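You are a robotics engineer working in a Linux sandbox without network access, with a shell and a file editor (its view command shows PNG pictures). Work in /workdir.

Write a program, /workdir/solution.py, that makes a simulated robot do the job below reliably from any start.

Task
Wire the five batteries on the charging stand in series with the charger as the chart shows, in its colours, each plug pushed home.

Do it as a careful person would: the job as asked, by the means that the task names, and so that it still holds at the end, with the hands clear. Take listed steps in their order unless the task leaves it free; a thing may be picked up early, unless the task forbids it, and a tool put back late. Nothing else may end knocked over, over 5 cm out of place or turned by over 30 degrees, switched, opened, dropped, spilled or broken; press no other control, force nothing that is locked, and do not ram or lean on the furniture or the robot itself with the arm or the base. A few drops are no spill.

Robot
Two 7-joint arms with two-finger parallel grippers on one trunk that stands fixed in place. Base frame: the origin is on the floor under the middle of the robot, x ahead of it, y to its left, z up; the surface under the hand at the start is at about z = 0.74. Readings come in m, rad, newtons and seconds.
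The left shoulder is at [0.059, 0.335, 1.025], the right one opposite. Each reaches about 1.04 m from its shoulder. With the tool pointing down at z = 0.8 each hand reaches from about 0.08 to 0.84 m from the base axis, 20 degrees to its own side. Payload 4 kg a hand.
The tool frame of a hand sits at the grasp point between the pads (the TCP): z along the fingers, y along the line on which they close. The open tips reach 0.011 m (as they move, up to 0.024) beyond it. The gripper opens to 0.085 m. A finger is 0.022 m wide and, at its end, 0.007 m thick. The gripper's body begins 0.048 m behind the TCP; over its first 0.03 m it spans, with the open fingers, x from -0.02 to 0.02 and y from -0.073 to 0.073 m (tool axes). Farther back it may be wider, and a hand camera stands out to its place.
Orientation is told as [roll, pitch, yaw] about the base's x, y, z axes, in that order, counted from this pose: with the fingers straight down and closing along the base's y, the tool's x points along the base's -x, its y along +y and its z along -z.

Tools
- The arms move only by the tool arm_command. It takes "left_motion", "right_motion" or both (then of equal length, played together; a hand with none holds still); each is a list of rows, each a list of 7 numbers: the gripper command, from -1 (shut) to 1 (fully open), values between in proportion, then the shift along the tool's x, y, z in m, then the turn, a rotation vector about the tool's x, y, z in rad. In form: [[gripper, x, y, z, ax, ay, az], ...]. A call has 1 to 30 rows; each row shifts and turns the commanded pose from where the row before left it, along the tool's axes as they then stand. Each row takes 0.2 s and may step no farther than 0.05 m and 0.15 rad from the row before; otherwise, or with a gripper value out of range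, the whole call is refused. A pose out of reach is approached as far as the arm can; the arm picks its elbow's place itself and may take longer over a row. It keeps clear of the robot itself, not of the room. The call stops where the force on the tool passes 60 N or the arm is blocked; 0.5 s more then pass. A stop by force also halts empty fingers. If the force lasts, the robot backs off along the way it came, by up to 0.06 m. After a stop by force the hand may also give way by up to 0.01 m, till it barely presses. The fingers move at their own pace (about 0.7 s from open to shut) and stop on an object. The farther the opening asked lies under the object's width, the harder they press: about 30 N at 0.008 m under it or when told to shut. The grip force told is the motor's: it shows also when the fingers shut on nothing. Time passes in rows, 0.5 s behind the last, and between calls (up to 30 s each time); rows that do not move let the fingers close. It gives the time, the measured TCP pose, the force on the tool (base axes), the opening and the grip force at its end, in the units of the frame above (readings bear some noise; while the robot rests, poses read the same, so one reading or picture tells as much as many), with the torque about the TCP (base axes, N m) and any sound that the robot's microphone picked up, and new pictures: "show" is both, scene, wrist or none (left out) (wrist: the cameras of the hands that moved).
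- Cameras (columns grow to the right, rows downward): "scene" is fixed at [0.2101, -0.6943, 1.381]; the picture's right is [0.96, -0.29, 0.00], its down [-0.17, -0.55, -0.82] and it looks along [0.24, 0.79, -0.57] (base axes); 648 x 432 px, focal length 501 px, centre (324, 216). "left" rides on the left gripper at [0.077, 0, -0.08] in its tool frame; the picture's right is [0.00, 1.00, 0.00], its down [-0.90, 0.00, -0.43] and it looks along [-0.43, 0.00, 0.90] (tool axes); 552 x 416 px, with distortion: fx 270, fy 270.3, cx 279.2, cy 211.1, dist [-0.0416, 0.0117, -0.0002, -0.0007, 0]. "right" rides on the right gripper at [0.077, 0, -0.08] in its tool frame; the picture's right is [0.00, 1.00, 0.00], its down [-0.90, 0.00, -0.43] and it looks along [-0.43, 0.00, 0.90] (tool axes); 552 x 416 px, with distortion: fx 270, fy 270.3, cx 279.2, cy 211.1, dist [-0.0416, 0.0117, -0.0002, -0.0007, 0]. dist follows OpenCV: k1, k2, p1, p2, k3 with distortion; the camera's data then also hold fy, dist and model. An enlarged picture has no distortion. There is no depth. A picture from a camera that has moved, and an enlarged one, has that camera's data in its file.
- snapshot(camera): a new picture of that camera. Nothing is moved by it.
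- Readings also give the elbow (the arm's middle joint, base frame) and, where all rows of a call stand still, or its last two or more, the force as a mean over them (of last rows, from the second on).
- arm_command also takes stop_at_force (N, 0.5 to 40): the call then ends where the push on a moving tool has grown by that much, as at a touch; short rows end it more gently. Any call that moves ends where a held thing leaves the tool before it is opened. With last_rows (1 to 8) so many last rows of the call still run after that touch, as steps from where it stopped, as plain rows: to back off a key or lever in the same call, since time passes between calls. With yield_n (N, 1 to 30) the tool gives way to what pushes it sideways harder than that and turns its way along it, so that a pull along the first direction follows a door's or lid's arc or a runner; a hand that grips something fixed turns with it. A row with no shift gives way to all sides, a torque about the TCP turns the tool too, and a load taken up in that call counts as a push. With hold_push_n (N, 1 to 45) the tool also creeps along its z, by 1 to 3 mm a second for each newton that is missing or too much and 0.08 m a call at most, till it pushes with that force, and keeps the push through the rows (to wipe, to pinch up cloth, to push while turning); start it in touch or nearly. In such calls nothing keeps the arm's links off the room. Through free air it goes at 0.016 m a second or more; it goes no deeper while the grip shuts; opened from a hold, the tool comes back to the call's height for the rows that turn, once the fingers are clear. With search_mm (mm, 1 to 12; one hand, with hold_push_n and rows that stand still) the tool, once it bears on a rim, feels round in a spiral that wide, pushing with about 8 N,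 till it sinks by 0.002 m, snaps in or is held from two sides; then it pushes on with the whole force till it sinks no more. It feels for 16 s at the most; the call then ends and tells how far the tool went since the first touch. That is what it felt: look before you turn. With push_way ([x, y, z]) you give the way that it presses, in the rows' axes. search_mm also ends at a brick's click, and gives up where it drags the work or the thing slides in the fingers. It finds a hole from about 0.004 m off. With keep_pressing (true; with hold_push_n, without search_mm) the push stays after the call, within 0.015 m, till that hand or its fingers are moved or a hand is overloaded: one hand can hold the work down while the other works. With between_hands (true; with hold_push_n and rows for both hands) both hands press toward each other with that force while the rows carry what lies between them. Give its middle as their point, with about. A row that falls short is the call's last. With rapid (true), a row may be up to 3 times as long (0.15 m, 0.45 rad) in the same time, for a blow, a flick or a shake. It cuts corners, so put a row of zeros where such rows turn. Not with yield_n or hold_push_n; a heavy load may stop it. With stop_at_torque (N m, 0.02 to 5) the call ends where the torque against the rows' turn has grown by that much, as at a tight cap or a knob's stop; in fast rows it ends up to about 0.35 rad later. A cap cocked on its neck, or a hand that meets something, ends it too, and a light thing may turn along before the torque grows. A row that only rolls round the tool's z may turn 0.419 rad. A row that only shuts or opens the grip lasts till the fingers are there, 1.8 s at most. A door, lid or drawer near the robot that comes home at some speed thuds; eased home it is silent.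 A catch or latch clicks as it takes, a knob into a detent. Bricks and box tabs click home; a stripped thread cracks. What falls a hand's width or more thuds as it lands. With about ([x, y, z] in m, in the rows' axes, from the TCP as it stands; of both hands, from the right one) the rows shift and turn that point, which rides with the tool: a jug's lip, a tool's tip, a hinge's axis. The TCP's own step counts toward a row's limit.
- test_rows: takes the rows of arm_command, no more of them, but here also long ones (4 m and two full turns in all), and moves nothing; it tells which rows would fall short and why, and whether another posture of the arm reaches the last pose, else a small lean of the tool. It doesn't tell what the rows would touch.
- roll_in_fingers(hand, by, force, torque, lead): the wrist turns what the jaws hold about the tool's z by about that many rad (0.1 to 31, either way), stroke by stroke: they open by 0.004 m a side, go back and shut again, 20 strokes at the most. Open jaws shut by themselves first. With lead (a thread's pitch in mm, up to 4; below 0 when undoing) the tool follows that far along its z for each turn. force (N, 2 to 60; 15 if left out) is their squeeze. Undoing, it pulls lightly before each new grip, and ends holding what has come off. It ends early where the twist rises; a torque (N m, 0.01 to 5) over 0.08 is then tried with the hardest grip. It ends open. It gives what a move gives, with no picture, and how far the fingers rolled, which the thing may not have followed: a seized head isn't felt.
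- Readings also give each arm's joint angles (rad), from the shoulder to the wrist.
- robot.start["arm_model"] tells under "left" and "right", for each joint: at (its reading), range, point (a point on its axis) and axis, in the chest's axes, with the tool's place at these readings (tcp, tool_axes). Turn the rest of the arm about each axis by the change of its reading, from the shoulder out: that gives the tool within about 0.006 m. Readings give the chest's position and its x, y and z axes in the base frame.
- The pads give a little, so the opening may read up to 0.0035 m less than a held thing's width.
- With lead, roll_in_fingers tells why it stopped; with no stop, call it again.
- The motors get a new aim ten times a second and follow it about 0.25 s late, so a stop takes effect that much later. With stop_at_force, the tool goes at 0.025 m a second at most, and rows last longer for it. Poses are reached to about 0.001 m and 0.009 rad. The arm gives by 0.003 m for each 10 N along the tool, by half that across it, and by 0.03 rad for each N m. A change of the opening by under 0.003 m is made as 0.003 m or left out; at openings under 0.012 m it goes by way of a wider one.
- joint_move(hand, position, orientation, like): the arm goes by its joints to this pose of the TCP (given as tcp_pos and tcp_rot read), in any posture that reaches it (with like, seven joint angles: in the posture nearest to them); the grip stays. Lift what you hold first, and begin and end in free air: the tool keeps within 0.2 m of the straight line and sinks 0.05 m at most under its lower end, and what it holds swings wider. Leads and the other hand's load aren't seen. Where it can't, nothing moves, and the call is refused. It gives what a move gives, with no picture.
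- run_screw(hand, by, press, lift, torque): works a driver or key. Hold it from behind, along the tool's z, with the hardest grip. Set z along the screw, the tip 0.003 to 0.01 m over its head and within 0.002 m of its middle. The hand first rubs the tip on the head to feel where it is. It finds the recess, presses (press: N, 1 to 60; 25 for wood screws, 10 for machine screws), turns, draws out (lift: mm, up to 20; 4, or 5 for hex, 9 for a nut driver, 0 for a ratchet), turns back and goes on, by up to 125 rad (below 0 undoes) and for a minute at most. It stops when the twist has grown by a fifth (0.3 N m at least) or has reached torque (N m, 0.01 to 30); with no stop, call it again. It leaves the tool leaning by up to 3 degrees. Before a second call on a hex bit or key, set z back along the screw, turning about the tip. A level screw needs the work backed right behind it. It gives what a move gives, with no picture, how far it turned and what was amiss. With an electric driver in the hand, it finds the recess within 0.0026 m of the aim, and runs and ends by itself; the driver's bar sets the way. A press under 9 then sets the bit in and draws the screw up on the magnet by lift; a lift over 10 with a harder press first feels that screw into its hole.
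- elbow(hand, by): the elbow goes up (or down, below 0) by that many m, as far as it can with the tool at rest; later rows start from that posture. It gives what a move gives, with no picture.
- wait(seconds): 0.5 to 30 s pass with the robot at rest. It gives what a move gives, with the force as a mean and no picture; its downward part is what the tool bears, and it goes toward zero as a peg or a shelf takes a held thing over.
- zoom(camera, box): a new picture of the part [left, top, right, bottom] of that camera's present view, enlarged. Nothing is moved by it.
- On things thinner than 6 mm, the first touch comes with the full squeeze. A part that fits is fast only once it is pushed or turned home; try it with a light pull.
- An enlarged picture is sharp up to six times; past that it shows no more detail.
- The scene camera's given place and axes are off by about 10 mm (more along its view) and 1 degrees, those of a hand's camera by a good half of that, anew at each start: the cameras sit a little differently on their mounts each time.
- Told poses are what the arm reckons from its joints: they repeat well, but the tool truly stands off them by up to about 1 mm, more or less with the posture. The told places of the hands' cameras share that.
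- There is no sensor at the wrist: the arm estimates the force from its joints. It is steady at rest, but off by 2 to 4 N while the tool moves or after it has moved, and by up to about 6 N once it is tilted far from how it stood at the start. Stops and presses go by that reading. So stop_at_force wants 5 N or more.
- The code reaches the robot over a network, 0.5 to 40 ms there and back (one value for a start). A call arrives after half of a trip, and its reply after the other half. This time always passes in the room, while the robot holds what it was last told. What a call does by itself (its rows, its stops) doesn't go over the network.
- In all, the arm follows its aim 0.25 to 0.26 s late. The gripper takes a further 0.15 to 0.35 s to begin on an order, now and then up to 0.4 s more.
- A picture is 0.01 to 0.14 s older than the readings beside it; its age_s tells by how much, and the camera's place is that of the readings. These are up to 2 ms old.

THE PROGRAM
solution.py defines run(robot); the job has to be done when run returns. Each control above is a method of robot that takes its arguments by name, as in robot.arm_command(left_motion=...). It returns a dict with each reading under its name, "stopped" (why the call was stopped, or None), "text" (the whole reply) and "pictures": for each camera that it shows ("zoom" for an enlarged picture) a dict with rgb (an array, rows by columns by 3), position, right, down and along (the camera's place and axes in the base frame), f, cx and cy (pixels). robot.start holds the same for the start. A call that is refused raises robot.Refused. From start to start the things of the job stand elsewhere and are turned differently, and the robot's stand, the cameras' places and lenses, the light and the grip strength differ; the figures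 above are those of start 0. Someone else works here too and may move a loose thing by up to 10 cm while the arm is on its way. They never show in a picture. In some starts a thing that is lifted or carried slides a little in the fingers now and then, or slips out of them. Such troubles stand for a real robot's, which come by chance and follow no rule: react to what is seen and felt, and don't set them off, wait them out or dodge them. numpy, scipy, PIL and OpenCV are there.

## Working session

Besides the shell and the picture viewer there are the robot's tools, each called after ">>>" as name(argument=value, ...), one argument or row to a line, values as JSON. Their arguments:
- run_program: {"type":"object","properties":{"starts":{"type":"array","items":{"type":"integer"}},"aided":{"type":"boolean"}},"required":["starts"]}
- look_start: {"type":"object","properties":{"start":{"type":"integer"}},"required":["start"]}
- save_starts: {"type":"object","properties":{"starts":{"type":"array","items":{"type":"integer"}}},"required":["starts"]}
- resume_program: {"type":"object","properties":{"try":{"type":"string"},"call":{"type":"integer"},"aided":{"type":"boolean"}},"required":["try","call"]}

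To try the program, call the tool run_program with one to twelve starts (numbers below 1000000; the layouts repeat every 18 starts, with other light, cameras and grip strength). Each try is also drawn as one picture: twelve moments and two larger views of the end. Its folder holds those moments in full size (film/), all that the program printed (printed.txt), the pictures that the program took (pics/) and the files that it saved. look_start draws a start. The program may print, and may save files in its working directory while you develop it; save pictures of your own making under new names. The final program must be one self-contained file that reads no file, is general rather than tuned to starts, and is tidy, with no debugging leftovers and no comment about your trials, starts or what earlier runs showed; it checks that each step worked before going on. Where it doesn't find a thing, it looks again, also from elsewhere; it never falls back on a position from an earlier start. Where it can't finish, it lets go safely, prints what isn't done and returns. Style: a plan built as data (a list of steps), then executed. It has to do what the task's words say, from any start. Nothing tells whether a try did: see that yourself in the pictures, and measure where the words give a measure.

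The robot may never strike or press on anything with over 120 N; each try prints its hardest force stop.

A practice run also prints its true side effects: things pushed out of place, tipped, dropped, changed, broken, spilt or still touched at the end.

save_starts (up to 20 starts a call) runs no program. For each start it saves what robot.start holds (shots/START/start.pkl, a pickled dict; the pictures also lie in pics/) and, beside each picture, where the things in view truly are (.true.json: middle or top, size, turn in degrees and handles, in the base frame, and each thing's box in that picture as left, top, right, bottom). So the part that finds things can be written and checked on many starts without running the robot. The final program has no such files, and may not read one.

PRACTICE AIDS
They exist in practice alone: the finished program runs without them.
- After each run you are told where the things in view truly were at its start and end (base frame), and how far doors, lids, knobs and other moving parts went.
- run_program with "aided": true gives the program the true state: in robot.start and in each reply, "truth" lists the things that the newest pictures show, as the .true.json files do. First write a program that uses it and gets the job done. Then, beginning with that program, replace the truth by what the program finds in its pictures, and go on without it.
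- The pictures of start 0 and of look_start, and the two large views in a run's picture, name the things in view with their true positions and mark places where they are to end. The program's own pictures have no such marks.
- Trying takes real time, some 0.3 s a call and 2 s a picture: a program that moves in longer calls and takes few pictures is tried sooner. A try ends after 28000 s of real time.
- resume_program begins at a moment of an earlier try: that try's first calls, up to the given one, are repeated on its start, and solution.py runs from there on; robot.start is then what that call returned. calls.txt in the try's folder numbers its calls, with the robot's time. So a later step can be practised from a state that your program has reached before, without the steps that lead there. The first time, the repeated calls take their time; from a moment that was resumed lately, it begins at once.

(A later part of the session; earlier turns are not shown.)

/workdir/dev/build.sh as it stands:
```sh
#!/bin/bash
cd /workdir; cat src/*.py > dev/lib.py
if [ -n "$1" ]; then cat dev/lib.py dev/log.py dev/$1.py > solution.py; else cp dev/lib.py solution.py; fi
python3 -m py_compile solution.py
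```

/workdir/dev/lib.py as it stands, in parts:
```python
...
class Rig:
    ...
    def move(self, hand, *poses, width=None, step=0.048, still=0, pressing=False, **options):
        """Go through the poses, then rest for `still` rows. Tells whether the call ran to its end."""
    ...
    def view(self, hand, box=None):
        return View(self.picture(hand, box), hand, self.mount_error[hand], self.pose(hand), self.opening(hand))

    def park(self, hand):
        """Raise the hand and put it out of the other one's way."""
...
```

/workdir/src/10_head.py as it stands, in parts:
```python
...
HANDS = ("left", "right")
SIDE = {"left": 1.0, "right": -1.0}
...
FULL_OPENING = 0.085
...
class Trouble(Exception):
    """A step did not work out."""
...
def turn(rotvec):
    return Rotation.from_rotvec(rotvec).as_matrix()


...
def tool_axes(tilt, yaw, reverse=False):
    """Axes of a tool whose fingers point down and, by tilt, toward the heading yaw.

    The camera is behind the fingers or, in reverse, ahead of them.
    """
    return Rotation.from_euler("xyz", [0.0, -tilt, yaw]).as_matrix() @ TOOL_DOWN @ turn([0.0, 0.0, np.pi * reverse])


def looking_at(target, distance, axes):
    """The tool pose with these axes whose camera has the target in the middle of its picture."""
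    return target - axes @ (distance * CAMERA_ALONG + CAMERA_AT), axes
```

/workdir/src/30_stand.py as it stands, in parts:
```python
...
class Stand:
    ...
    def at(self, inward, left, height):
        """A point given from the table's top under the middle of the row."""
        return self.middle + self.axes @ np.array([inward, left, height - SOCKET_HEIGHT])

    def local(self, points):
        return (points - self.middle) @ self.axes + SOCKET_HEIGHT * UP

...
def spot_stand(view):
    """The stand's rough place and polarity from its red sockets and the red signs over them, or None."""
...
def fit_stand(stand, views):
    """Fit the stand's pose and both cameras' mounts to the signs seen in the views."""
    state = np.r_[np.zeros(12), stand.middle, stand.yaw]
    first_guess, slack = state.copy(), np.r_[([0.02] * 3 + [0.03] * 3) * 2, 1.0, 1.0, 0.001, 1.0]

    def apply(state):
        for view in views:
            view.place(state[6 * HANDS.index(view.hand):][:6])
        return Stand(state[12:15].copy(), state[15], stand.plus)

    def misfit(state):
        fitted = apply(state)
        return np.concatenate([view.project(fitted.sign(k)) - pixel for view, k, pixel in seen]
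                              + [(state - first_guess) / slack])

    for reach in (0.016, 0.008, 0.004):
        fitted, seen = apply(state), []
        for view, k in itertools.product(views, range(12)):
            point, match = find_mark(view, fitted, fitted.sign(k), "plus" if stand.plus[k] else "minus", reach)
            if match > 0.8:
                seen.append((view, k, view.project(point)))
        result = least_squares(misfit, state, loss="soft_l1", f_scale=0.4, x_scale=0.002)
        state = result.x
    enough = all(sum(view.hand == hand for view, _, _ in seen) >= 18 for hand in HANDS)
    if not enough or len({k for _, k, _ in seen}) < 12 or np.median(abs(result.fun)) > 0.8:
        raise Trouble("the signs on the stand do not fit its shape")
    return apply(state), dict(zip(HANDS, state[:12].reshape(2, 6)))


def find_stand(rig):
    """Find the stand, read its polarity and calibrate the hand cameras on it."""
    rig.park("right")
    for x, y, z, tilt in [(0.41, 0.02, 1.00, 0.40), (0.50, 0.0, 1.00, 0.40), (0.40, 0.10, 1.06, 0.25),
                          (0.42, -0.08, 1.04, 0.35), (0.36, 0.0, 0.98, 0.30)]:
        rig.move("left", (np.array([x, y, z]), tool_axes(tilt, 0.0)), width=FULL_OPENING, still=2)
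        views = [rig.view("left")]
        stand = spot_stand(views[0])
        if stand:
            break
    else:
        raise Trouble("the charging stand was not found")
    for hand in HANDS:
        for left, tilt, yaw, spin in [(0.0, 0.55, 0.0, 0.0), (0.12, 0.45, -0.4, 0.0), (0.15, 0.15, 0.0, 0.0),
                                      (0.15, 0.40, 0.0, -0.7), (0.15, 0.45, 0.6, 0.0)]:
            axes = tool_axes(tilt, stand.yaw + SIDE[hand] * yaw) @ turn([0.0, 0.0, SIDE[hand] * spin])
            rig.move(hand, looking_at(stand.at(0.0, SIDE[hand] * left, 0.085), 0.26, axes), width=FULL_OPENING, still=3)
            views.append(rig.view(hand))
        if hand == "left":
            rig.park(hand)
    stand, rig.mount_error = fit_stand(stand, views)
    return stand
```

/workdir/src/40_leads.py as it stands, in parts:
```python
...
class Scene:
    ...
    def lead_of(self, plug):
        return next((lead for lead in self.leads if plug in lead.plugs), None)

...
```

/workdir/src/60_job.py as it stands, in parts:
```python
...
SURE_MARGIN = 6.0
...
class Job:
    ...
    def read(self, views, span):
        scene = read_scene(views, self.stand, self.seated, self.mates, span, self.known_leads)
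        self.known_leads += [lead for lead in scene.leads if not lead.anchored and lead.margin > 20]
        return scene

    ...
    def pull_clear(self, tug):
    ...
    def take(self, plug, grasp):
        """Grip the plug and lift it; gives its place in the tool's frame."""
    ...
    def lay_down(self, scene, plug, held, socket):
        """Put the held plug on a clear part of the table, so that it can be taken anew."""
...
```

```bash
cd /workdir && cat src/50_grasp.py
```

```text
# ---------------------------------------------------------------- grasps

GRASP_TILT = 0.30       # of the fingers against a plug's normal, so that the hand stays clear of the stand
GRASP_BACK = 0.017      # from the barrel's front to where it is held
GRASP_DEPTH = 0.0212    # from the TCP along the fingers to the plug's axis
COVER_COST = 4.0        # of lifting a plug from under another lead's loop


@dataclass
class Grasp:
    """A way to take a plug. `direct` tells whether it can go into a socket without being laid down first."""
    hand: str
    tilt: float
    reverse: bool
    back: float
    width: float = 0.024
    shift: float = 0.0
    direct: bool = False
    cost: float = 0.0

    def pose(self, stand, plug):
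        axes = tool_axes(self.tilt, plug.yaw, self.reverse)
        at = plug.front - self.back * plug.way - GRASP_DEPTH * axes[:, 2] + self.shift * axes[:, 1]
        return at + UP * max(stand.table + 0.0007 - lowest_tip((at, axes)), 0.0), axes


def lowest_tip(pose):
    at, axes = pose
    return at[2] + TIP_REACH * axes[2, 2] - FINGER_HALF_WIDTH * abs(axes[2, 0])


def in_tool(pose, plug):
    """The plug in the frame of a tool at this pose."""
    return Plug(plug.colour, (plug.front - pose[0]) @ pose[1], plug.way @ pose[1], plug.score)


def in_room(pose, held):
    return Plug(held.colour, pose[0] + pose[1] @ held.front, pose[1] @ held.way, held.score)


def hold_tilt(held):
    """The tool's tilt at which a held plug lies level."""
    return float(np.arctan2(held.way[2], abs(held.way[0])))


def pose_for(held, front, yaw, tilt=None):
    """The tool pose that puts a held plug's front at a point, level and with this heading."""
    axes = tool_axes(hold_tilt(held) if tilt is None else tilt, 0.0, held.way[0] > 0)
    way = axes @ held.way
    axes = turn([0.0, 0.0, yaw - np.arctan2(way[1], way[0])]) @ axes
    return front - axes @ held.front, axes


def collides(scene, pose, width):
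    """Whether the fingers, the gripper's body or its camera would touch the table, the stand or a seated plug."""
    body = [box_corners([-0.045, 0.0, 0.075], [-0.045, 0.0, 0.045], [-0.085]), CAMERA_AT + box_corners(*[[-0.022, 0.022]] * 3)]
    share = np.linspace(0.0, 0.5, 4)[:, None, None, None]
    points = np.vstack([(a[:, None] * share + a[None] * (1 - share)).reshape(-1, 3) for a in finger_solids(width, 0.001) + body])
    inward, left, height = scene.stand.local(pose[0] + points @ pose[1].T).T
    hits = (height < -0.002) | (abs(left) < 0.338) & ((inward > -0.001) & (height < STAND_HEIGHT + 0.004) | (inward > -0.016) & (height < 0.007))
    for k in [plug.socket for plug in scene.plugs if plug.socket is not None]:
        hits |= (inward > -0.036) & (height < SOCKET_HEIGHT + BARREL_RADIUS) & (abs(left - SOCKET_Y[k]) < BARREL_RADIUS + 0.001)
    return bool(hits.any())


def crowding(stand, balls, pose, width):
    """How much is in the way of fingers that come down to this pose and shut."""
    x, y, z = ((balls[:, :3] - pose[0]) @ pose[1]).T
    radius, hardness = balls[:, 3] + 0.001, balls[:, 4]
    low = 0.25 + 0.75 * ramp(balls[:, 2] - stand.table, 0.03, 0.012)
    along = np.minimum(FINGER_HALF_WIDTH + radius - abs(x), TIP_REACH + radius - z)
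    under = np.minimum(along, 0.0037 + radius - abs(abs(y) - width / 2 - 0.0037))
    pinched = np.minimum(along, np.minimum(width / 2 - abs(y), z - 0.008))
    trapped = np.minimum(along, width / 2 - abs(y))
    brushed = np.minimum(0.02 + radius - abs(x), np.minimum(0.008 - z, 0.03 - z - abs(y)))
    harm = hardness * low * np.maximum(ramp(under, 0, 0.003), ramp(pinched, 0, 0.002))
    return float((harm + 0.15 * ramp(trapped, 0, 0.003) + 0.03 * ramp(brushed, 0, 0.01)).sum()) / 4


def rank_grasps(scene, plug, socket):
    """The ways to take a plug that is meant for this socket, the best first."""
    stand, balls = scene.stand, scene.obstacles(plug)
    balls = balls[np.linalg.norm(balls[:, :2] - plug.middle[:2], axis=1) < 0.09]
    leans = [(plug.pitch + lean, True) for lean in (GRASP_TILT, 0.2, 0.42)] + [(0.05, False), (-0.15, False), (-0.35, False)]
    grasps = []
    for (tilt, fits), back, reverse in itertools.product(leans, (GRASP_BACK, 0.021, 0.013, 0.008), (False, True)):
        options = [Grasp("", tilt, reverse, back, width, shift)
                   for width, shift in [(0.024, 0), (0.019, 0), (0.021, 0.0015), (0.021, -0.0015), (0.026, 0.004), (0.026, -0.004)]]
        for option in options:
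            option.cost = crowding(stand, balls, option.pose(stand, plug), option.width) + 0.1 * (option.width < 0.02) + 25 * abs(option.shift)
        grasp = min(options, key=lambda option: option.cost)
        pose = grasp.pose(stand, plug)
        if not -0.6 < tilt < 0.62 or collides(scene, pose, grasp.width):
            continue
        for hand in HANDS:
            take = max(strain(hand, pose), strain(hand, (pose[0] + 0.09 * UP, pose[1])))
            give = strain(hand, pose_for(in_tool(pose, plug), stand.socket(socket), stand.yaw)) if fits and back > 0.015 else 9.0
            cost = (grasp.cost + take + (give + abs(tilt - plug.pitch - GRASP_TILT) if give < 1 else 3.0) + 0.35 * reverse
                    + 30 * abs(back - GRASP_BACK) - 0.3 * SIDE[hand] * SOCKET_Y[socket])
            if take < 1:
                grasps.append(replace(grasp, hand=hand, direct=give < 1, cost=cost))
    return sorted(grasps, key=lambda grasp: grasp.cost)


def spot_cost(scene, room, middles, ways, socket):
    """How awkward plugs are to take for this socket when they lie at these places."""
    stand = scene.stand
    loops, clutter = room(middles[:, None] + np.linspace(-0.03, 0.03, 7)[:, None] * ways[:, None]).min(-1)
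    inward, left, _ = stand.local(middles).T
    return (COVER_COST * ramp(loops, 0.02, 0.0) + ramp(loops, 0.055, 0.02) + 1.5 * ramp(clutter, 0.025, 0.005)
            + 0.35 * np.arccos(np.clip(ways @ stand.inward, -1, 1)) + 2 * abs(left - SOCKET_Y[socket])
            + 5 * ramp(inward, -0.19, -0.28) + 5 * ramp(abs(left), 0.39, 0.46) + 3 * ramp(middles[:, 0], 0.38, 0.28))


def resting_place(scene, plug, held, hand, socket):
    """The tool pose that lays a held plug down in the clear, near its socket and pointing at the stand if it can."""
    stand, lead = scene.stand, scene.lead_of(plug)
    tilt = float(np.clip(hold_tilt(held), -0.35, 0.55))
    grid = box_corners(np.arange(-0.22, -0.07, 0.02), SOCKET_Y[socket] + np.arange(-0.3, 0.31, 0.02), (0, 0.6, -0.6, 1.3, -1.3))
    middles = np.array([stand.at(inward, left, BARREL_RADIUS + 0.001) for inward, left, _ in grid])
    ways = heading(stand.yaw + grid[:, 2])
    costs = spot_cost(scene, scene.room_map(lead), middles, ways, socket)
    if lead.anchored:
        costs += 10 * ramp(np.linalg.norm(middles - 0.024 * ways - lead.other(plug).tail, axis=1), 0.19, 0.25)
    for k in np.argsort(costs):
        at, axes = pose_for(held, middles[k] + ways[k] * BARREL_LENGTH / 2, stand.yaw + grid[k, 2], tilt)
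        laid = in_room((at, axes), held)
        lowest = min(lowest_tip((at, axes)), (laid.front + PIN_LENGTH * laid.way)[2] - PIN_RADIUS, laid.tail[2] - PIN_RADIUS)
        pose = at + UP * max(stand.table + 0.001 - lowest, 0.0), axes
        if strain(hand, pose) < 0.7 and not collides(scene, pose, 0.03):
            return pose
    return None


@dataclass
class Tug:
    """A way to draw a plug into the clear by its cable: the pose in which that is pinched, and the pull."""
    hand: str
    pose: tuple
    pull: np.ndarray
    cost: float
    width: float = 0.018


def trail(pinch, middle, length, pulls):
    """Where a plug's middle trails, seen from above, after each of these pulls on a limp cable."""
    middles = np.tile(middle, (len(pulls), 1))
    for share in np.linspace(0.0, 1.0, 13):
        arms = (middles - pinch - share * pulls) * [1, 1, 0]
        middles = middles - unit(arms) * np.maximum(np.linalg.norm(arms, axis=1, keepdims=True) - length, 0)
    return middles


def rank_tugs(scene, plug, socket):
    """The ways to draw a plug to a better place by its cable, the best first.

    A plug ends up somewhere between where a limp cable and where a stiff one would take it.
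    """
    stand, lead = scene.stand, scene.lead_of(plug)
    path, room, covered, around = lead.path_from(plug), scene.room_map(lead), scene.covered_to(plug), scene.obstacles(None)
    pulls = np.vstack([length * heading(np.arange(16) * np.pi / 8) for length in (0.04, 0.07, 0.10, 0.13, 0.17)])
    shares, tugs = np.linspace(0.0, 1.0, 13)[:, None, None], []
    for k in range(3, len(path) - 12 if lead.anchored else len(path) // 2, 2):
        pinch, behind, ahead = path[k], k * CABLE_STRIDE, (len(path) - k) * CABLE_STRIDE
        ends = pinch + pulls
        limp = trail(pinch, plug.middle, (np.linalg.norm(pinch - plug.middle) + behind + 0.024) / 2, pulls)
        costs = (3 * behind + 2 * np.linalg.norm(pulls, axis=1) + 3 * ramp(room(pinch + shares * pulls)[0], 0.02, 0.005).mean(0)
                 + 10 * ramp(stand.local(ends)[:, 0], -0.30, -0.36) + COVER_COST * (covered is not None and behind < covered + 0.012))
        for stiffness in (0.2, 0.8):
            middles = limp + stiffness * (plug.middle + pulls - limp)
            costs += (spot_cost(scene, room, middles, unit((middles - ends) * [1, 1, 0]), socket)
                      + COVER_COST * ramp(room(ends + shares * (middles - ends))[0].min(0), 0.012, 0.0)) / 2
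        if lead.anchored:
            costs += 20 * ramp(np.linalg.norm(ends - lead.other(plug).tail, axis=1) / ahead, 0.8, 0.95)
        balls = around[np.linalg.norm(around[:, None, :3] - path[None, max(k - 5, 0):k + 6], axis=2).min(1) > 0.003]
        spot = Plug(plug.colour, pinch - 0.006 * UP, unit(path[k - 2] - path[k + 2]))
        for hand, tilt, reverse in itertools.product(HANDS, (0.0, 0.3, -0.3), (False, True)):
            at, axes = pose = Grasp(hand, tilt, reverse, 0.0).pose(stand, spot)
            first = max(strain(hand, pose), strain(hand, (at + 0.09 * UP, axes)))
            if first > 0.9 or collides(scene, pose, Tug.width):
                continue
            first += (2 * crowding(stand, balls, pose, Tug.width) + abs(tilt) * (3 if pinch[2] < stand.table + 0.01 else 0.5)
                      + 2 * abs(spot.way[2]) + 0.1 * reverse)
            for j in np.argsort(costs)[:4]:
                last = strain(hand, (at + pulls[j], axes))
                if last < 0.9 and not collides(scene, (at + pulls[j], axes), Tug.width):
                    tugs.append(Tug(hand, pose, pulls[j], float(costs[j] + first + last)))
    return sorted(tugs, key=lambda tug: tug.cost)


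HELD_BOX = (215, 190, 345, 350)


def see_held(view, held):
    """Measure where the plug really sits between the fingers, given where it is thought to be."""
    middle, forward = held.front - GRASP_BACK * held.way, np.sign(held.way[0])

    def placed(trials):
        ways = np.stack([forward * np.cos(trials[:, 3]), trials[:, 4], np.sin(trials[:, 3])], 1)
        return trials[:, :3] + GRASP_BACK * unit(ways), unit(ways)

    def score(trials):
        fronts, ways = placed(trials)
        at, axes = view.tool
        drift = np.linalg.norm((trials[:, :4] - start[:4]) / [0.004, 0.003, 0.003, 0.1], axis=1) + abs(trials[:, 4]) / 0.03
        return plug_scores([view], held.colour, at + fronts @ axes.T, ways @ axes.T, margin) - 0.02 * drift

    start = np.array([middle[0], 0.0, middle[2], hold_tilt(held), 0.0])
    margin = 0.0018
    best, _ = climb(score, start, [0.004, 0.0015, 0.003, 0.12, 0.01], 8, 500)
    margin = 0.0007
    best, value = climb(score, best, [0.001, 0.0005, 0.001, 0.03, 0.01], 8, 400)
    fronts, ways = placed(best[None])
    return Plug(held.colour, fronts[0], ways[0], value)
```

```bash
cd /workdir && cat src/60_job.py; cat dev/log.py dev/t2.py
```

```text
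# ---------------------------------------------------------------- the plan

@dataclass
class Step:
    """Join two sockets with a lead of this colour, which was last seen at `near` along the stand."""
    colour: str
    sockets: tuple
    near: float = 0.0

    @property
    def middle(self):
        return float(SOCKET_Y[list(self.sockets)].mean())


def socket_name(stand, index):
    owner = "the charger" if index in (0, 11) else f"battery {(index + 1) // 2}"
    return f"{'plus' if stand.plus[index] else 'minus'} of {owner}"


def build_plan(stand):
    """The chart: red from the charger's plus to plus of 1, blue from each minus to the next plus, black from
    minus of 5 to the charger's minus. Worked from the middle outward, no lead has to cross a finished one."""
    plus = [k for k in range(1, 11) if stand.plus[k]]
    minus = [k for k in range(1, 11) if not stand.plus[k]]
    steps = ([Step("red", (0, plus[0]))] + [Step("blue", pair) for pair in zip(minus, plus[1:])]
             + [Step("black", (minus[-1], 11))])
    return sorted(steps, key=lambda step: abs(step.middle))


def share_out(plan, scene):
    """Give each step a lead of its colour, in the order in which they lie along the stand."""
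    for colour in COLOURS:
        steps = sorted((step for step in plan if step.colour == colour), key=lambda step: step.middle)
        places = sorted(scene.stand.local(lead.path[[0, -1]])[:, 1].mean() for lead in scene.free_leads(colour))
        for k, step in enumerate(steps):
            step.near = float(places[k]) if len(places) == len(steps) else step.middle


# ---------------------------------------------------------------- doing it

CARRY_HEIGHT = 0.095
STANDOFF = 0.026
SURE_MARGIN = 6.0
SAG = 0.0007    # rad for each newton, by which the hand tips forward as it pushes
LEANS = [(0.0, 0.0)] * 2 + [(radius * np.sin(angle), radius * np.cos(angle)) for radius, count in [(0.025, 6), (0.05, 10), (0.078, 14)]
                            for angle in np.arange(count) * 2 * np.pi / count]


class Job:
    def __init__(self, robot):
        self.rig = Rig(robot)
        self.hand = "right"
        self.stand = None
        self.mates = {}
        self.seated = {}
        self.known_leads = []
        self.white = {}
        self.failures = []
        self.tugs = 0
        self.random = np.random.default_rng(0)

    # ------------------------------------------------------------ getting about and looking

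    def use(self, hand):
        """Work on with this hand; the other one makes room."""
        if hand != self.hand:
            self.rig.park(self.hand)
            self.hand = hand
        return hand

    def travel(self, pose, width=FULL_OPENING):
        """Take the empty hand to a pose, passing above the stand and the leads. Tells whether it got there."""
        rig, hand, safe = self.rig, self.hand, self.stand.table + 0.16
        for again in (False, True):
            if again or rig.contorted(hand):
                rig.park(hand)
            route = [(np.r_[at[:2], safe], axes) for at, axes in [rig.aim[hand], pose] if at[2] < safe]
            rig.move(hand, *route, pose, width=width, still=2)
            if rig.is_at(hand, pose) and not rig.contorted(hand):
                break
        return rig.is_at(hand, pose)

    def look(self, inward, left, height, tilt, reverse=False):
        """A view from a camera at this place over the table, or as near to it as the arm gets with ease."""
        stand, hand, poses = self.stand, self.hand, []
        for give in sorted(np.arange(-0.4, 0.61, 0.05), key=abs):
            axes = tool_axes(tilt + give * (0.4 if give < 0 else 1), stand.yaw + SIDE[hand] * 0.15 * (not reverse), reverse)
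            poses.append((stand.at(inward - 0.15 * give, left, height - 0.1 * abs(give)) - axes @ CAMERA_AT, axes))
        self.travel(min(poses, key=lambda pose: max(strain(hand, pose), 0.6)))
        view = read_colours(self.rig.view(hand), stand)
        self.white[hand] = view.white
        return view

    def views_around(self, left, wide, vary):
        if SIDE[self.hand] * left < -0.06:
            self.use(HANDS[int(left < 0)])
        places = np.array([(-0.15, left + wide, 0.34, -0.25), (-0.27, left, 0.33, -0.08), (-0.15, left - wide, 0.34, -0.25)])
        places[:, :2] += vary * self.random.uniform(-1, 1, (3, 2))
        return [self.look(*place) for place in places[::1 if self.stand.local(self.rig.aim[self.hand][0])[1] > left else -1]]

    def read(self, views, span):
        scene = read_scene(views, self.stand, self.seated, self.mates, span, self.known_leads)
        self.known_leads += [lead for lead in scene.leads if not lead.anchored and lead.margin > 20]
        return scene

    def survey(self, left=None, vary=0.0):
        """The scene around this place along the stand, or all of it, from places varied by up to `vary`."""
        if left is None:
            sides = SIDE[self.hand] * np.array([1, -1])
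            return self.read([view for side in sides for view in self.views_around(side * 0.19, 0.13, vary)], (-0.55, 0.55))
        return self.read(self.views_around(left, 0.11, vary), (left - 0.3, left + 0.3))

    def closer_look(self, scene, lead):
        """The scene again, with more views from nearer and from other sides of a lead that is in doubt."""
        inward, left, _ = self.stand.local(lead.path).mean(0)
        views = [self.look(inward + a, left + b, 0.26, tilt) for a, b, tilt in [(-0.07, 0.07, -0.05), (0.0, -0.05, -0.35)]]
        return self.read(scene.views + views, (left - 0.35, left + 0.35))

    def spot_again(self, plug):
        """Look at the plug from just above it; its exact place, if it still lies where it lay."""
        view = read_colours(self.rig.view(self.hand), self.stand)

        def score(trials):
            ways = heading(trials[:, 2], plug.pitch)
            fronts = np.c_[trials[:, :2], np.full(len(trials), plug.middle[2])] + ways * BARREL_LENGTH / 2
            return plug_scores([view], plug.colour, fronts, ways, 0.0014) - 8 * np.linalg.norm(trials[:, :2] - plug.middle[:2], axis=1)

        best, value = climb(score, [*plug.middle[:2], plug.yaw], [0.0015, 0.0015, 0.05])
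        if value < min(0.45, plug.score - 0.25) or np.linalg.norm(best[:2] - plug.middle[:2]) > 0.005:
            raise Trouble("the plug is no longer where it was seen")
        way = heading(best[2], plug.pitch)
        return Plug(plug.colour, np.r_[best[:2], plug.middle[2]] + way * BARREL_LENGTH / 2, way, value)

    # ------------------------------------------------------------ choosing

    def candidates(self, step, scene):
        """The plugs that could be moved next for this step, each with its socket and a cost."""
        filled = [k for k in step.sockets if k in self.seated]
        if filled:
            first = scene.in_socket(filled[0])
            lead = scene.lead_of(first)
            return [(lead.other(first), self.mates[filled[0]], 0.0)] if lead else []
        options = []
        for lead in scene.free_leads(step.colour):
            plugs = sorted(lead.plugs, key=lambda plug: -self.stand.local(lead.path_from(plug)[14])[1])
            left = self.stand.local(lead.path[[0, -1]])[:, 1].mean()
            for plug, socket, side in zip(plugs, step.sockets, (1, -1)):
                beneath = ramp(plug.pitch - lead.other(plug).pitch, 0.04, 0.08)
                options.append((plug, socket, 25 * abs(left - step.near) + 1.5 * beneath - np.clip(8 * side * (step.middle - left), -0.5, 0.5)))
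        return [option for option in options if option[2] < min(cost for _, _, cost in options) + 3]

    def choose(self, step, scene):
        """The best next move for this step: a plug, its socket and a grasp or a tug. None if there is none."""
        def tried(plug, grasp):
            return sum(0.7 + 0.7 * (old.hand == grasp.hand) + 1.4 * (abs(old.tilt - grasp.tilt) < 0.05) + 0.7 * (old.back == grasp.back)
                       for place, old in self.failures if np.linalg.norm(plug.front - place) < 0.015)

        moves = []
        for plug, socket, cost in self.candidates(step, scene):
            cover = COVER_COST * (scene.covered_to(plug) is not None)
            ways = [(grasp.cost + cover + tried(plug, grasp), grasp) for grasp in rank_grasps(scene, plug, socket)]
            if all(own > 2.0 for own, _ in ways):
                ways += [(tug.cost + 1.0 + self.tugs * self.random.uniform(0.3, 0.9), tug) for tug in rank_tugs(scene, plug, socket)]
            moves += [(cost + own + 0.15 * (way.hand != self.hand), plug, socket, way) for own, way in ways]
        return min(moves, key=lambda move: move[0])[1:] if moves else None

    # ------------------------------------------------------------ handling

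    def hover(self, pose, width):
        at, axes = pose
        if not self.travel((at - 0.075 * axes[:, 2], axes), width):
            raise Trouble("the hand does not get there")

    def close_in(self, pose):
        """Go down from above a pose, feeling for anything in the way, and shut the fingers."""
        rig, hand, (at, axes) = self.rig, self.hand, pose
        rig.move(hand, (at - 0.022 * axes[:, 2], axes), step=0.02)
        for _ in range(2):
            rig.move(hand, pose, step=0.004, stop_at_force=8)
            if rig.is_at(hand, pose, 0.004):
                rig.move(hand, width=0.0)
                return
        self.let_go()
        raise Trouble("something is in the way of the fingers")

    def let_go(self):
        """Open the fingers a little and draw them back the way they came."""
        rig, hand = self.rig, self.hand
        rig.move(hand, width=max(0.023, rig.width[hand]))
        at, axes = rig.aim[hand]
        rig.move(hand, (at - 0.07 * axes[:, 2], axes), step=0.024)

    def pull_clear(self, tug):
        rig, hand = self.rig, self.use(tug.hand)
        self.tugs += 1
        self.hover(tug.pose, tug.width)
        self.close_in(tug.pose)
        caught = 0.001 < rig.opening(hand) < 0.012
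        if caught:
            at, axes = tug.pose[0] + 0.008 * UP, tug.pose[1]
            rig.move(hand, (at, axes), (at + tug.pull, axes), step=0.005, stop_at_force=9)
        self.let_go()
        if not caught:
            raise Trouble("the fingers did not shut on the cable")

    def take(self, plug, grasp):
        """Grip the plug and lift it; gives its place in the tool's frame."""
        rig, stand, hand = self.rig, self.stand, self.use(grasp.hand)
        self.hover(grasp.pose(stand, plug), grasp.width)
        plug = self.spot_again(plug)
        at, axes = grasp.pose(stand, plug)
        self.close_in((at, axes))
        held = in_tool(rig.pose(hand), plug)
        held.front[1] = 0.0
        if 0.007 < rig.opening(hand) < 0.022:
            lifted = at - 0.03 * axes[:, 2]
            top = max(stand.table + CARRY_HEIGHT + at[2] - plug.middle[2], lifted[2])
            rig.move(hand, (lifted, axes), (np.r_[lifted[:2], top], axes), step=0.015)
        if not 0.007 < rig.opening(hand) < 0.022:
            self.let_go()
            raise Trouble("the fingers do not hold the plug")
        return held

    def carry(self, pose):
        """Take the held plug over the other leads to above a pose, then down to it."""
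        rig, hand = self.rig, self.hand
        at, axes = rig.aim[hand]
        height = max(self.stand.table + CARRY_HEIGHT + GRASP_DEPTH, pose[0][2])
        route = [(np.r_[at[:2], height], axes)] if at[2] < height - 0.01 else []
        rig.move(hand, *route, (np.r_[pose[0][:2], height], pose[1]), pose, step=0.022, still=3)
        if rig.opening(hand) < 0.007:
            raise Trouble("the plug slipped out of the fingers")
        if not rig.is_at(hand, pose):
            raise Trouble("the hand does not get there with the plug")

    def lay_down(self, scene, plug, held, socket):
        """Put the held plug on a clear part of the table, so that it can be taken anew."""
        rig, hand = self.rig, self.hand
        try:
            pose = resting_place(scene, plug, held, hand, socket) if rig.opening(hand) > 0.003 else None
            if pose:
                self.carry((pose[0] + 0.015 * UP, pose[1]))
                rig.move(hand, pose, step=0.004, stop_at_force=7)
        finally:
            self.let_go()

    def measure(self, held):
        """Where the plug now sits in the fingers."""
        seen = see_held(read_colours(self.rig.view(self.hand, HELD_BOX), self.stand, self.white[self.hand]), held)
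        held = replace(held, front=held.front.copy())
        if abs(seen.front[1]) > 0.001:
            held.front[1] = seen.front[1]
        return held

    def depth(self, held, hole):
        """How deep the held plug's pin is in the hole."""
        return (in_room(self.rig.pose(self.hand), held).front - hole) @ self.stand.inward + PIN_LENGTH

    def push(self, held, hole, force, idle):
        """Push the held plug on with this force, over the reading when idle, and give way to any from the side.
        Where it sticks, lean it this way and that. Lets go, and tells whether it was heard to snap home."""
        rig, stand, hand = self.rig, self.stand, self.hand
        straight, leans = rig.aim[hand][1], list(LEANS)
        while leans and "snap" not in rig.heard and self.depth(held, hole) < PIN_LENGTH + 0.003:
            (at, axes), before = rig.aim[hand], self.depth(held, hole)
            pivot, missing = hole + at - rig.pose(hand)[0], rig.force(hand) - idle + force * stand.inward
            leant = turn(leans[0][0] * UP + (leans[0][1] - SAG * force) * stand.left) @ straight
            shift = np.clip(missing / ARM_STIFFNESS, -0.004, 0.004)
            rig.move(hand, (pivot + leant @ axes.T @ (at - pivot) + shift, leant), pressing=True)
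            if self.depth(held, hole) - before < 0.0004 and missing @ stand.inward < 6 or np.linalg.norm(at - rig.pose(hand)[0]) > 0.03:
                leans.pop(0)
        snapped = "snap" in rig.heard
        rig.move(hand, rig.pose(hand), step=0.008, pressing=True)
        self.let_go()
        return snapped

    def insert(self, held, socket):
        """Put the held plug into the socket and let go; tells whether it was heard to snap home."""
        rig, stand, hand, hole = self.rig, self.stand, self.hand, self.stand.socket(socket)

        def pose_at(depth):
            return pose_for(held, hole + (depth - PIN_LENGTH) * stand.inward, stand.yaw)

        self.carry(pose_at(-STANDOFF))
        held = self.measure(held)
        rig.move(hand, pose_at(-0.003), step=0.012, still=1)
        idle = rig.force(hand)
        rig.move(hand, pose_at(0.017), step=0.003, stop_at_force=11, pressing=True)
        if self.depth(held, hole) < 0.008:
            rig.move(hand, still=2, hold_push_n=12, search_mm=5, push_way=held.way.tolist(), pressing=True)
            rig.aim[hand] = rig.pose(hand)
        if self.depth(held, hole) < 0.004:
            rig.move(hand, pose_at(-STANDOFF), step=0.012)
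            raise Trouble("the pin did not find the hole")
        return self.push(held, hole, float(np.clip(0.72 * rig.reading[hand + "_grasp_force"], 19, 23)), idle)

    def press_home(self, socket, gap):
        """Push a plug that stands out of its socket by the back of its barrel; tells whether it snapped home."""
        rig, stand, hole = self.rig, self.stand, self.stand.socket(socket)
        axes, front = tool_axes(0.1, stand.yaw), hole - (gap + 0.002) * stand.inward
        pose = front - (BARREL_LENGTH + FINGER_HALF_WIDTH) * stand.inward - 0.016 * axes[:, 2], axes
        hand = self.use(min(HANDS, key=lambda hand: strain(hand, pose) + 0.3 * (hand != self.hand)))
        self.hover(pose, 0.02)
        self.close_in(pose)
        return self.push(in_tool(pose, Plug(self.seated[socket], front, stand.inward)), hole, 27.0, rig.force(hand))

    def move_plug(self, scene, plug, socket, grasp):
        held = self.take(plug, grasp)
        if not grasp.direct or not 0.0115 < self.rig.opening(self.hand) < 0.0165:
            self.lay_down(scene, plug, held, socket)
            return
        try:
            snapped = self.insert(held, socket)
        except Trouble:
            self.lay_down(scene, plug, held, socket)
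            raise
        self.seated[socket] = plug.colour
        if not snapped:
            self.inspect([socket])

    # ------------------------------------------------------------ checking and running the plan

    def gap_at(self, socket):
        """See from above how far the plug stands out of its socket; None if it is not in it."""
        if SIDE[self.hand] * SOCKET_Y[socket] < -0.05:
            self.use(HANDS[int(SOCKET_Y[socket] < 0)])
        return socket_gap(self.look(-0.02, SOCKET_Y[socket], 0.26, 0.44, True), self.stand, self.seated[socket], socket)

    def inspect(self, sockets):
        """Look at these sockets, press home the plugs that stand out and give up those that came out.
        Gives the sockets whose plugs were not seen to be home."""
        self.rig.popped, amiss = False, []
        for socket in sorted(sockets, key=lambda k: -SIDE[self.hand] * SOCKET_Y[k]):
            gap = self.gap_at(socket)
            if gap is None:
                del self.seated[socket]
            elif gap > 0:
                self.press_home(socket, gap)
            if gap != 0:
                amiss.append(socket)
        return amiss

    def wire(self, step):
        """Carry out one step of the plan, looking afresh before every move."""
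        lost, self.tugs = 0, 0
        for _ in range(14):
            if self.rig.popped:
                self.inspect(list(self.seated))
            missing = [k for k in step.sockets if k not in self.seated]
            if not missing:
                return
            scene = self.survey(None if lost % 2 else (step.middle + step.near) / 2, 0.04 * (lost > 0))
            choice = self.choose(step, scene)
            if choice and scene.lead_of(choice[0]).margin < SURE_MARGIN:
                scene = self.closer_look(scene, scene.lead_of(choice[0]))
                choice = self.choose(step, scene)
            lost = 0 if choice else lost + 1
            if choice is None:
                continue
            plug, socket, way = choice
            step.near = float(self.stand.local(scene.lead_of(plug).path[[0, -1]])[:, 1].mean())
            try:
                if isinstance(way, Tug):
                    self.pull_clear(way)
                else:
                    self.move_plug(scene, plug, socket, way)
            except Trouble as trouble:
                print(f"The {step.colour} plug for {socket_name(self.stand, socket)}: {trouble}. Looking again.")
                if isinstance(way, Grasp):
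                    self.failures.append((plug.front, way))

    def do(self):
        """Build the plan and carry it out. Gives what is not done."""
        self.stand = find_stand(self.rig)
        plan = build_plan(self.stand)
        self.mates = {k: other for step in plan for k, other in itertools.permutations(step.sockets)}
        share_out(plan, self.survey())
        for _ in range(3):
            for step in plan:
                self.wire(step)
            amiss = self.inspect(list(self.seated))
            if not amiss and len(self.seated) == len(self.mates):
                break
        return [f"the {step.colour} plug is not home in {socket_name(self.stand, k)}"
                for step in plan for k in step.sockets if k in amiss or k not in self.seated]


def run(robot):
    job = Job(robot)
    try:
        undone = job.do()
    except (Trouble, robot.Refused) as trouble:
        undone = [f"the wiring was broken off, {trouble}"]
    for hand in HANDS:
        job.rig.park(hand)
    print("Not done: " + "; ".join(undone) + "." if undone else "All twelve plugs are home, wired as the chart shows.")
# ---- dev logging
import pickle, time
np.set_printoptions(precision=4,suppress=True,linewidth=170)
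LOG=[]; TAG=['']
_view=Rig.view
def view(self,hand,box=None):
    pic=self.picture(hand,box)
    v=View(pic,hand,self.mount_error[hand],self.pose(hand),self.opening(hand))
    v.n=len(LOG)
    LOG.append(dict(tag=TAG[0],args=(pic,hand,self.mount_error[hand].copy(),self.pose(hand),self.opening(hand)),box=box,time=self.reading['time']))
    return v
Rig.view=view
import traceback
def _f(p): return '%s%s(%.3f,%.3f,%.3f y%d p%d s%.2f)'%(p.colour[:3],'',*p.front,np.degrees(p.yaw),np.degrees(p.pitch),p.score) if p.socket is None else '@%d'%p.socket
EX={'scenes':[],'held':[],'gaps':[],'joints':[]}; JOB=[None]; LINES=[]; NCALL=[0]
def P(*a):
    LINES.append('[%4.0fs c%d v%d] '%(JOB[0].rig.reading['time'],NCALL[0],len(LOG))+' '.join(map(str,a)))
_print=print
def print(*a): P('PRINT',*a); _print(*a)
def wrapf(owner,name,before=None,after=None):
    f=owner[name] if isinstance(owner,dict) else getattr(owner,name)
    def g(*a,**k):
        if before: before(*a,**k)
        t=time.process_time(); r=f(*a,**k)
        if after: after(r,time.process_time()-t,*a,**k)
        return r
    owner.__setitem__(name,g) if isinstance(owner,dict) else setattr(owner,name,g)
G=globals()
def _scene(r,t,views,stand,seated,mates,span,earlier=()):
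    EX['scenes'].append(dict(views=[v.n for v in views],seated=dict(seated),span=span,mates=mates,earlier=[[(p.colour,p.front,p.way) for p in l.plugs] for l in earlier]))
    P('scene%d'%(len(EX['scenes'])-1),'%.1fs'%t,' | '.join(_f(l.plugs[0])+'-'+_f(l.plugs[1])+' m%.0f'%l.margin for l in r.leads if any(p.socket is None for p in l.plugs)),'LONE',[_f(p) for p in r.plugs if not r.lead_of(p)])
wrapf(G,'read_scene',after=_scene)
wrapf(G,'share_out',after=lambda r,t,plan,sc:P('plan',[(s.colour,s.sockets,round(s.near,2)) for s in plan]))
wrapf(G,'find_stand',after=lambda r,t,rig:(EX.update(stand=(r.middle,r.yaw,r.plus),mount=rig.mount_error),P('stand',r.middle,round(r.yaw,4))))
def _held(r,t,view,held):
    EX['held'].append(dict(view=view.n,white=view.white,held=(held.colour,held.front,held.way)))
    P('held%d'%(len(EX['held'])-1),held.colour,'dtip',np.round((r.front+.018*r.way-held.front-.018*held.way)*1e3,1),'dtilt %.3f dyaw %.3f score %.2f'%(hold_tilt(r)-hold_tilt(held),r.way[1],r.score))
wrapf(G,'see_held',after=_held)
wrapf(G,'socket_gap',after=lambda r,t,v,stand,c,k:(EX['gaps'].append(([v.n],c,k)),P('gap',k,c,r if r is None else round(r*1e3,1))))
def _choice(r,t,s,step,sc):
    if r is None: return P('CHOICE none')
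    p,k,g=r; cov=sc.covered_to(p)
    if isinstance(g,Tug): P('TUG %.1fs'%t,_f(p),'->',k,g.hand,'cov',cov,'pinch',g.pose[0],'pull',g.pull,'yaw %.2f cost %.2f'%(outward_yaw(g.hand,g.pose[1]),g.cost))
    else: P('MOVE %.1fs'%t,_f(p),'->',k,g.hand,'cov',cov,'tilt %.2f back %.3f w %.3f sh %.4f rev %d dir %d cost %.2f'%(g.tilt,g.back,g.width,g.shift,g.reverse,g.direct,g.cost))
wrapf(Job,'choose',after=_choice)
wrapf(Job,'spot_again',after=lambda r,t,s,p:P('again',np.round((r.front-p.front)*1e3,1),'%.2f %.2f'%(r.yaw-p.yaw,r.score)))
wrapf(Job,'insert',after=lambda r,t,*a:P('inserted snap',r))
wrapf(Job,'press_home',after=lambda r,t,s,k,g:P('PRESSED',k,'snap',r))
wrapf(Job,'lay_down',after=lambda r,t,*a:P('LAID'))
def _mv(r,t,s,h,*poses,**k):
    off=poses and not s.is_at(h,poses[-1])
    EX['joints'].append((NCALL[0],h,s.reading[h+'_joint angles'],s.reading[h+'_elbow'],s.pose(h),strain(h,s.pose(h))))
    if k.get('pressing') or not r or off or s.heard or k.get('width')==0 or 'hold_push_n' in k:
        P('  mv' if k.get('pressing') or k.get('width')==0 else '  ODD',h[0],'err',np.round((s.pose(h)[0]-(poses[-1][0] if poses else s.aim[h][0]))*1e3,1),'F',s.force(h),'op',s.opening(h),'gf',s.reading[h+'_grasp_force'],(s.reading['stopped'] or '')[:70],s.heard,s.reading[h+'_joint angles'] if off and not k.get('pressing') else '')
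    if 'search_mm' in k: P('SEARCH',s.reading['text'][:400].replace('\n',' / '))
wrapf(Rig,'move',after=_mv)
class Count:
    def __init__(s,r): s._r=r; s.start=r.start; s.Refused=r.Refused
    def __getattr__(s,n):
        f=getattr(s._r,n)
        def g(*a,**k):
            NCALL[0]+=1
            if n=='joint_move': P('JOINTMOVE',k['hand'],JOB[0].rig.reading[k['hand']+'_joint angles'])
            return f(*a,**k)
        return g
_init=Job.__init__
def _i(s,r): JOB[0]=s; _init(s,r)
Job.__init__=_i
MAIN=[run]
def run(robot):
    t=time.time()
    try: MAIN[0](Count(robot))
    except Exception: P(traceback.format_exc()); _print(traceback.format_exc()[-600:])
    finally:
        P('real',round(time.time()-t)); _print('real',round(time.time()-t))
        open('log.txt','w').write('\n'.join(LINES)+'\n'); pickle.dump((LOG,EX),open('log.pkl','wb'))
```

```bash
cd /workdir && python3 - <<'E'
import re
p='src/30_stand.py'; s=open(p).read()
old=s[s.index('def find_stand(rig):'):]
new='''def calibration_views(rig, stand, distance):
    """Views of the stand's signs with each hand's camera, from several sides."""
    views = []
    for hand in HANDS:
        for left, tilt, yaw, spin in [(0.0, 0.55, 0.0, 0.0), (0.12, 0.45, -0.4, 0.0), (0.15, 0.15, 0.0, 0.0),
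                                      (0.15, 0.40, 0.0, -0.7), (0.15, 0.45, 0.6, 0.0)]:
            axes = tool_axes(tilt, stand.yaw + SIDE[hand] * yaw) @ turn([0.0, 0.0, SIDE[hand] * spin])
            rig.move(hand, looking_at(stand.at(0.0, SIDE[hand] * left, 0.085), distance, axes), width=FULL_OPENING, still=3)
            views.append(rig.view(hand))
        if hand == "left":
            rig.park(hand)
    return views


def find_stand(rig):
    """Find the stand, read its polarity and calibrate the hand cameras on it."""
    for x, y, z, tilt in [(0.41, 0.02, 1.00, 0.40), (0.50, 0.0, 1.00, 0.40), (0.40, 0.10, 1.06, 0.25),
                          (0.42, -0.08, 1.04, 0.35), (0.36, 0.0, 0.98, 0.30)]:
        rig.park("right")
        rig.move("left", (np.array([x, y, z]), tool_axes(tilt, 0.0)), width=FULL_OPENING, still=2)
        first = rig.view("left")
        rough = spot_stand(first)
        fit = rough and fit_stand(rough, [first] + calibration_views(rig, rough, 0.26))
        if fit:
            stand, rig.mount_error = fit
            return stand
    raise Trouble("the charging stand was not found")


'''
s=s.replace(old,new)
s=s.replace('''    """Fit the stand's pose and both cameras' mounts to the signs seen in the views."""''','''    """The stand's pose and both cameras' mounts, fitted to the signs in the views; None if these do not fit."""''')
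s=s.replace('''        raise Trouble("the signs on the stand do not fit its shape")
''','''        return None
''')
s=s.replace('calibration_views(rig, stand, distance)','calibration_views(rig, stand)').replace('0.085), distance, axes)','0.085), 0.26, axes)').replace('calibration_views(rig, rough, 0.26)','calibration_views(rig, rough)')
open(p,'w').write(s)

p='src/60_job.py'; s=open(p).read()
s=s.replace('SURE_MARGIN = 6.0','SURE_MARGIN = 10.0')
s=s.replace('''        lost, self.tugs = 0, 0
        for _ in range(14):''','''        lost, doubts, self.tugs = 0, 0, 0
        for _ in range(16):''')
s=s.replace('''            plug, socket, way = choice
            step.near = float(self.stand.local(scene.lead_of(plug).path[[0, -1]])[:, 1].mean())
            try:
                if isinstance(way, Tug):
                    self.pull_clear(way)
                else:
''','''            plug, socket, way = choice
            lead = scene.lead_of(plug)
            step.near = float(self.stand.local(lead.path[[0, -1]])[:, 1].mean())
            try:
                if isinstance(way, Tug):
                    self.pull_clear(way)
                elif lead.anchored and lead.margin < SURE_MARGIN and step.colour == "blue" and doubts < 2:
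                    doubts += 1
                    self.lay_down(scene, plug, self.take(plug, way), socket)
                else:
''')
open(p,'w').write(s)
E
dev/build.sh t2; echo ok
```

```text
ok
```

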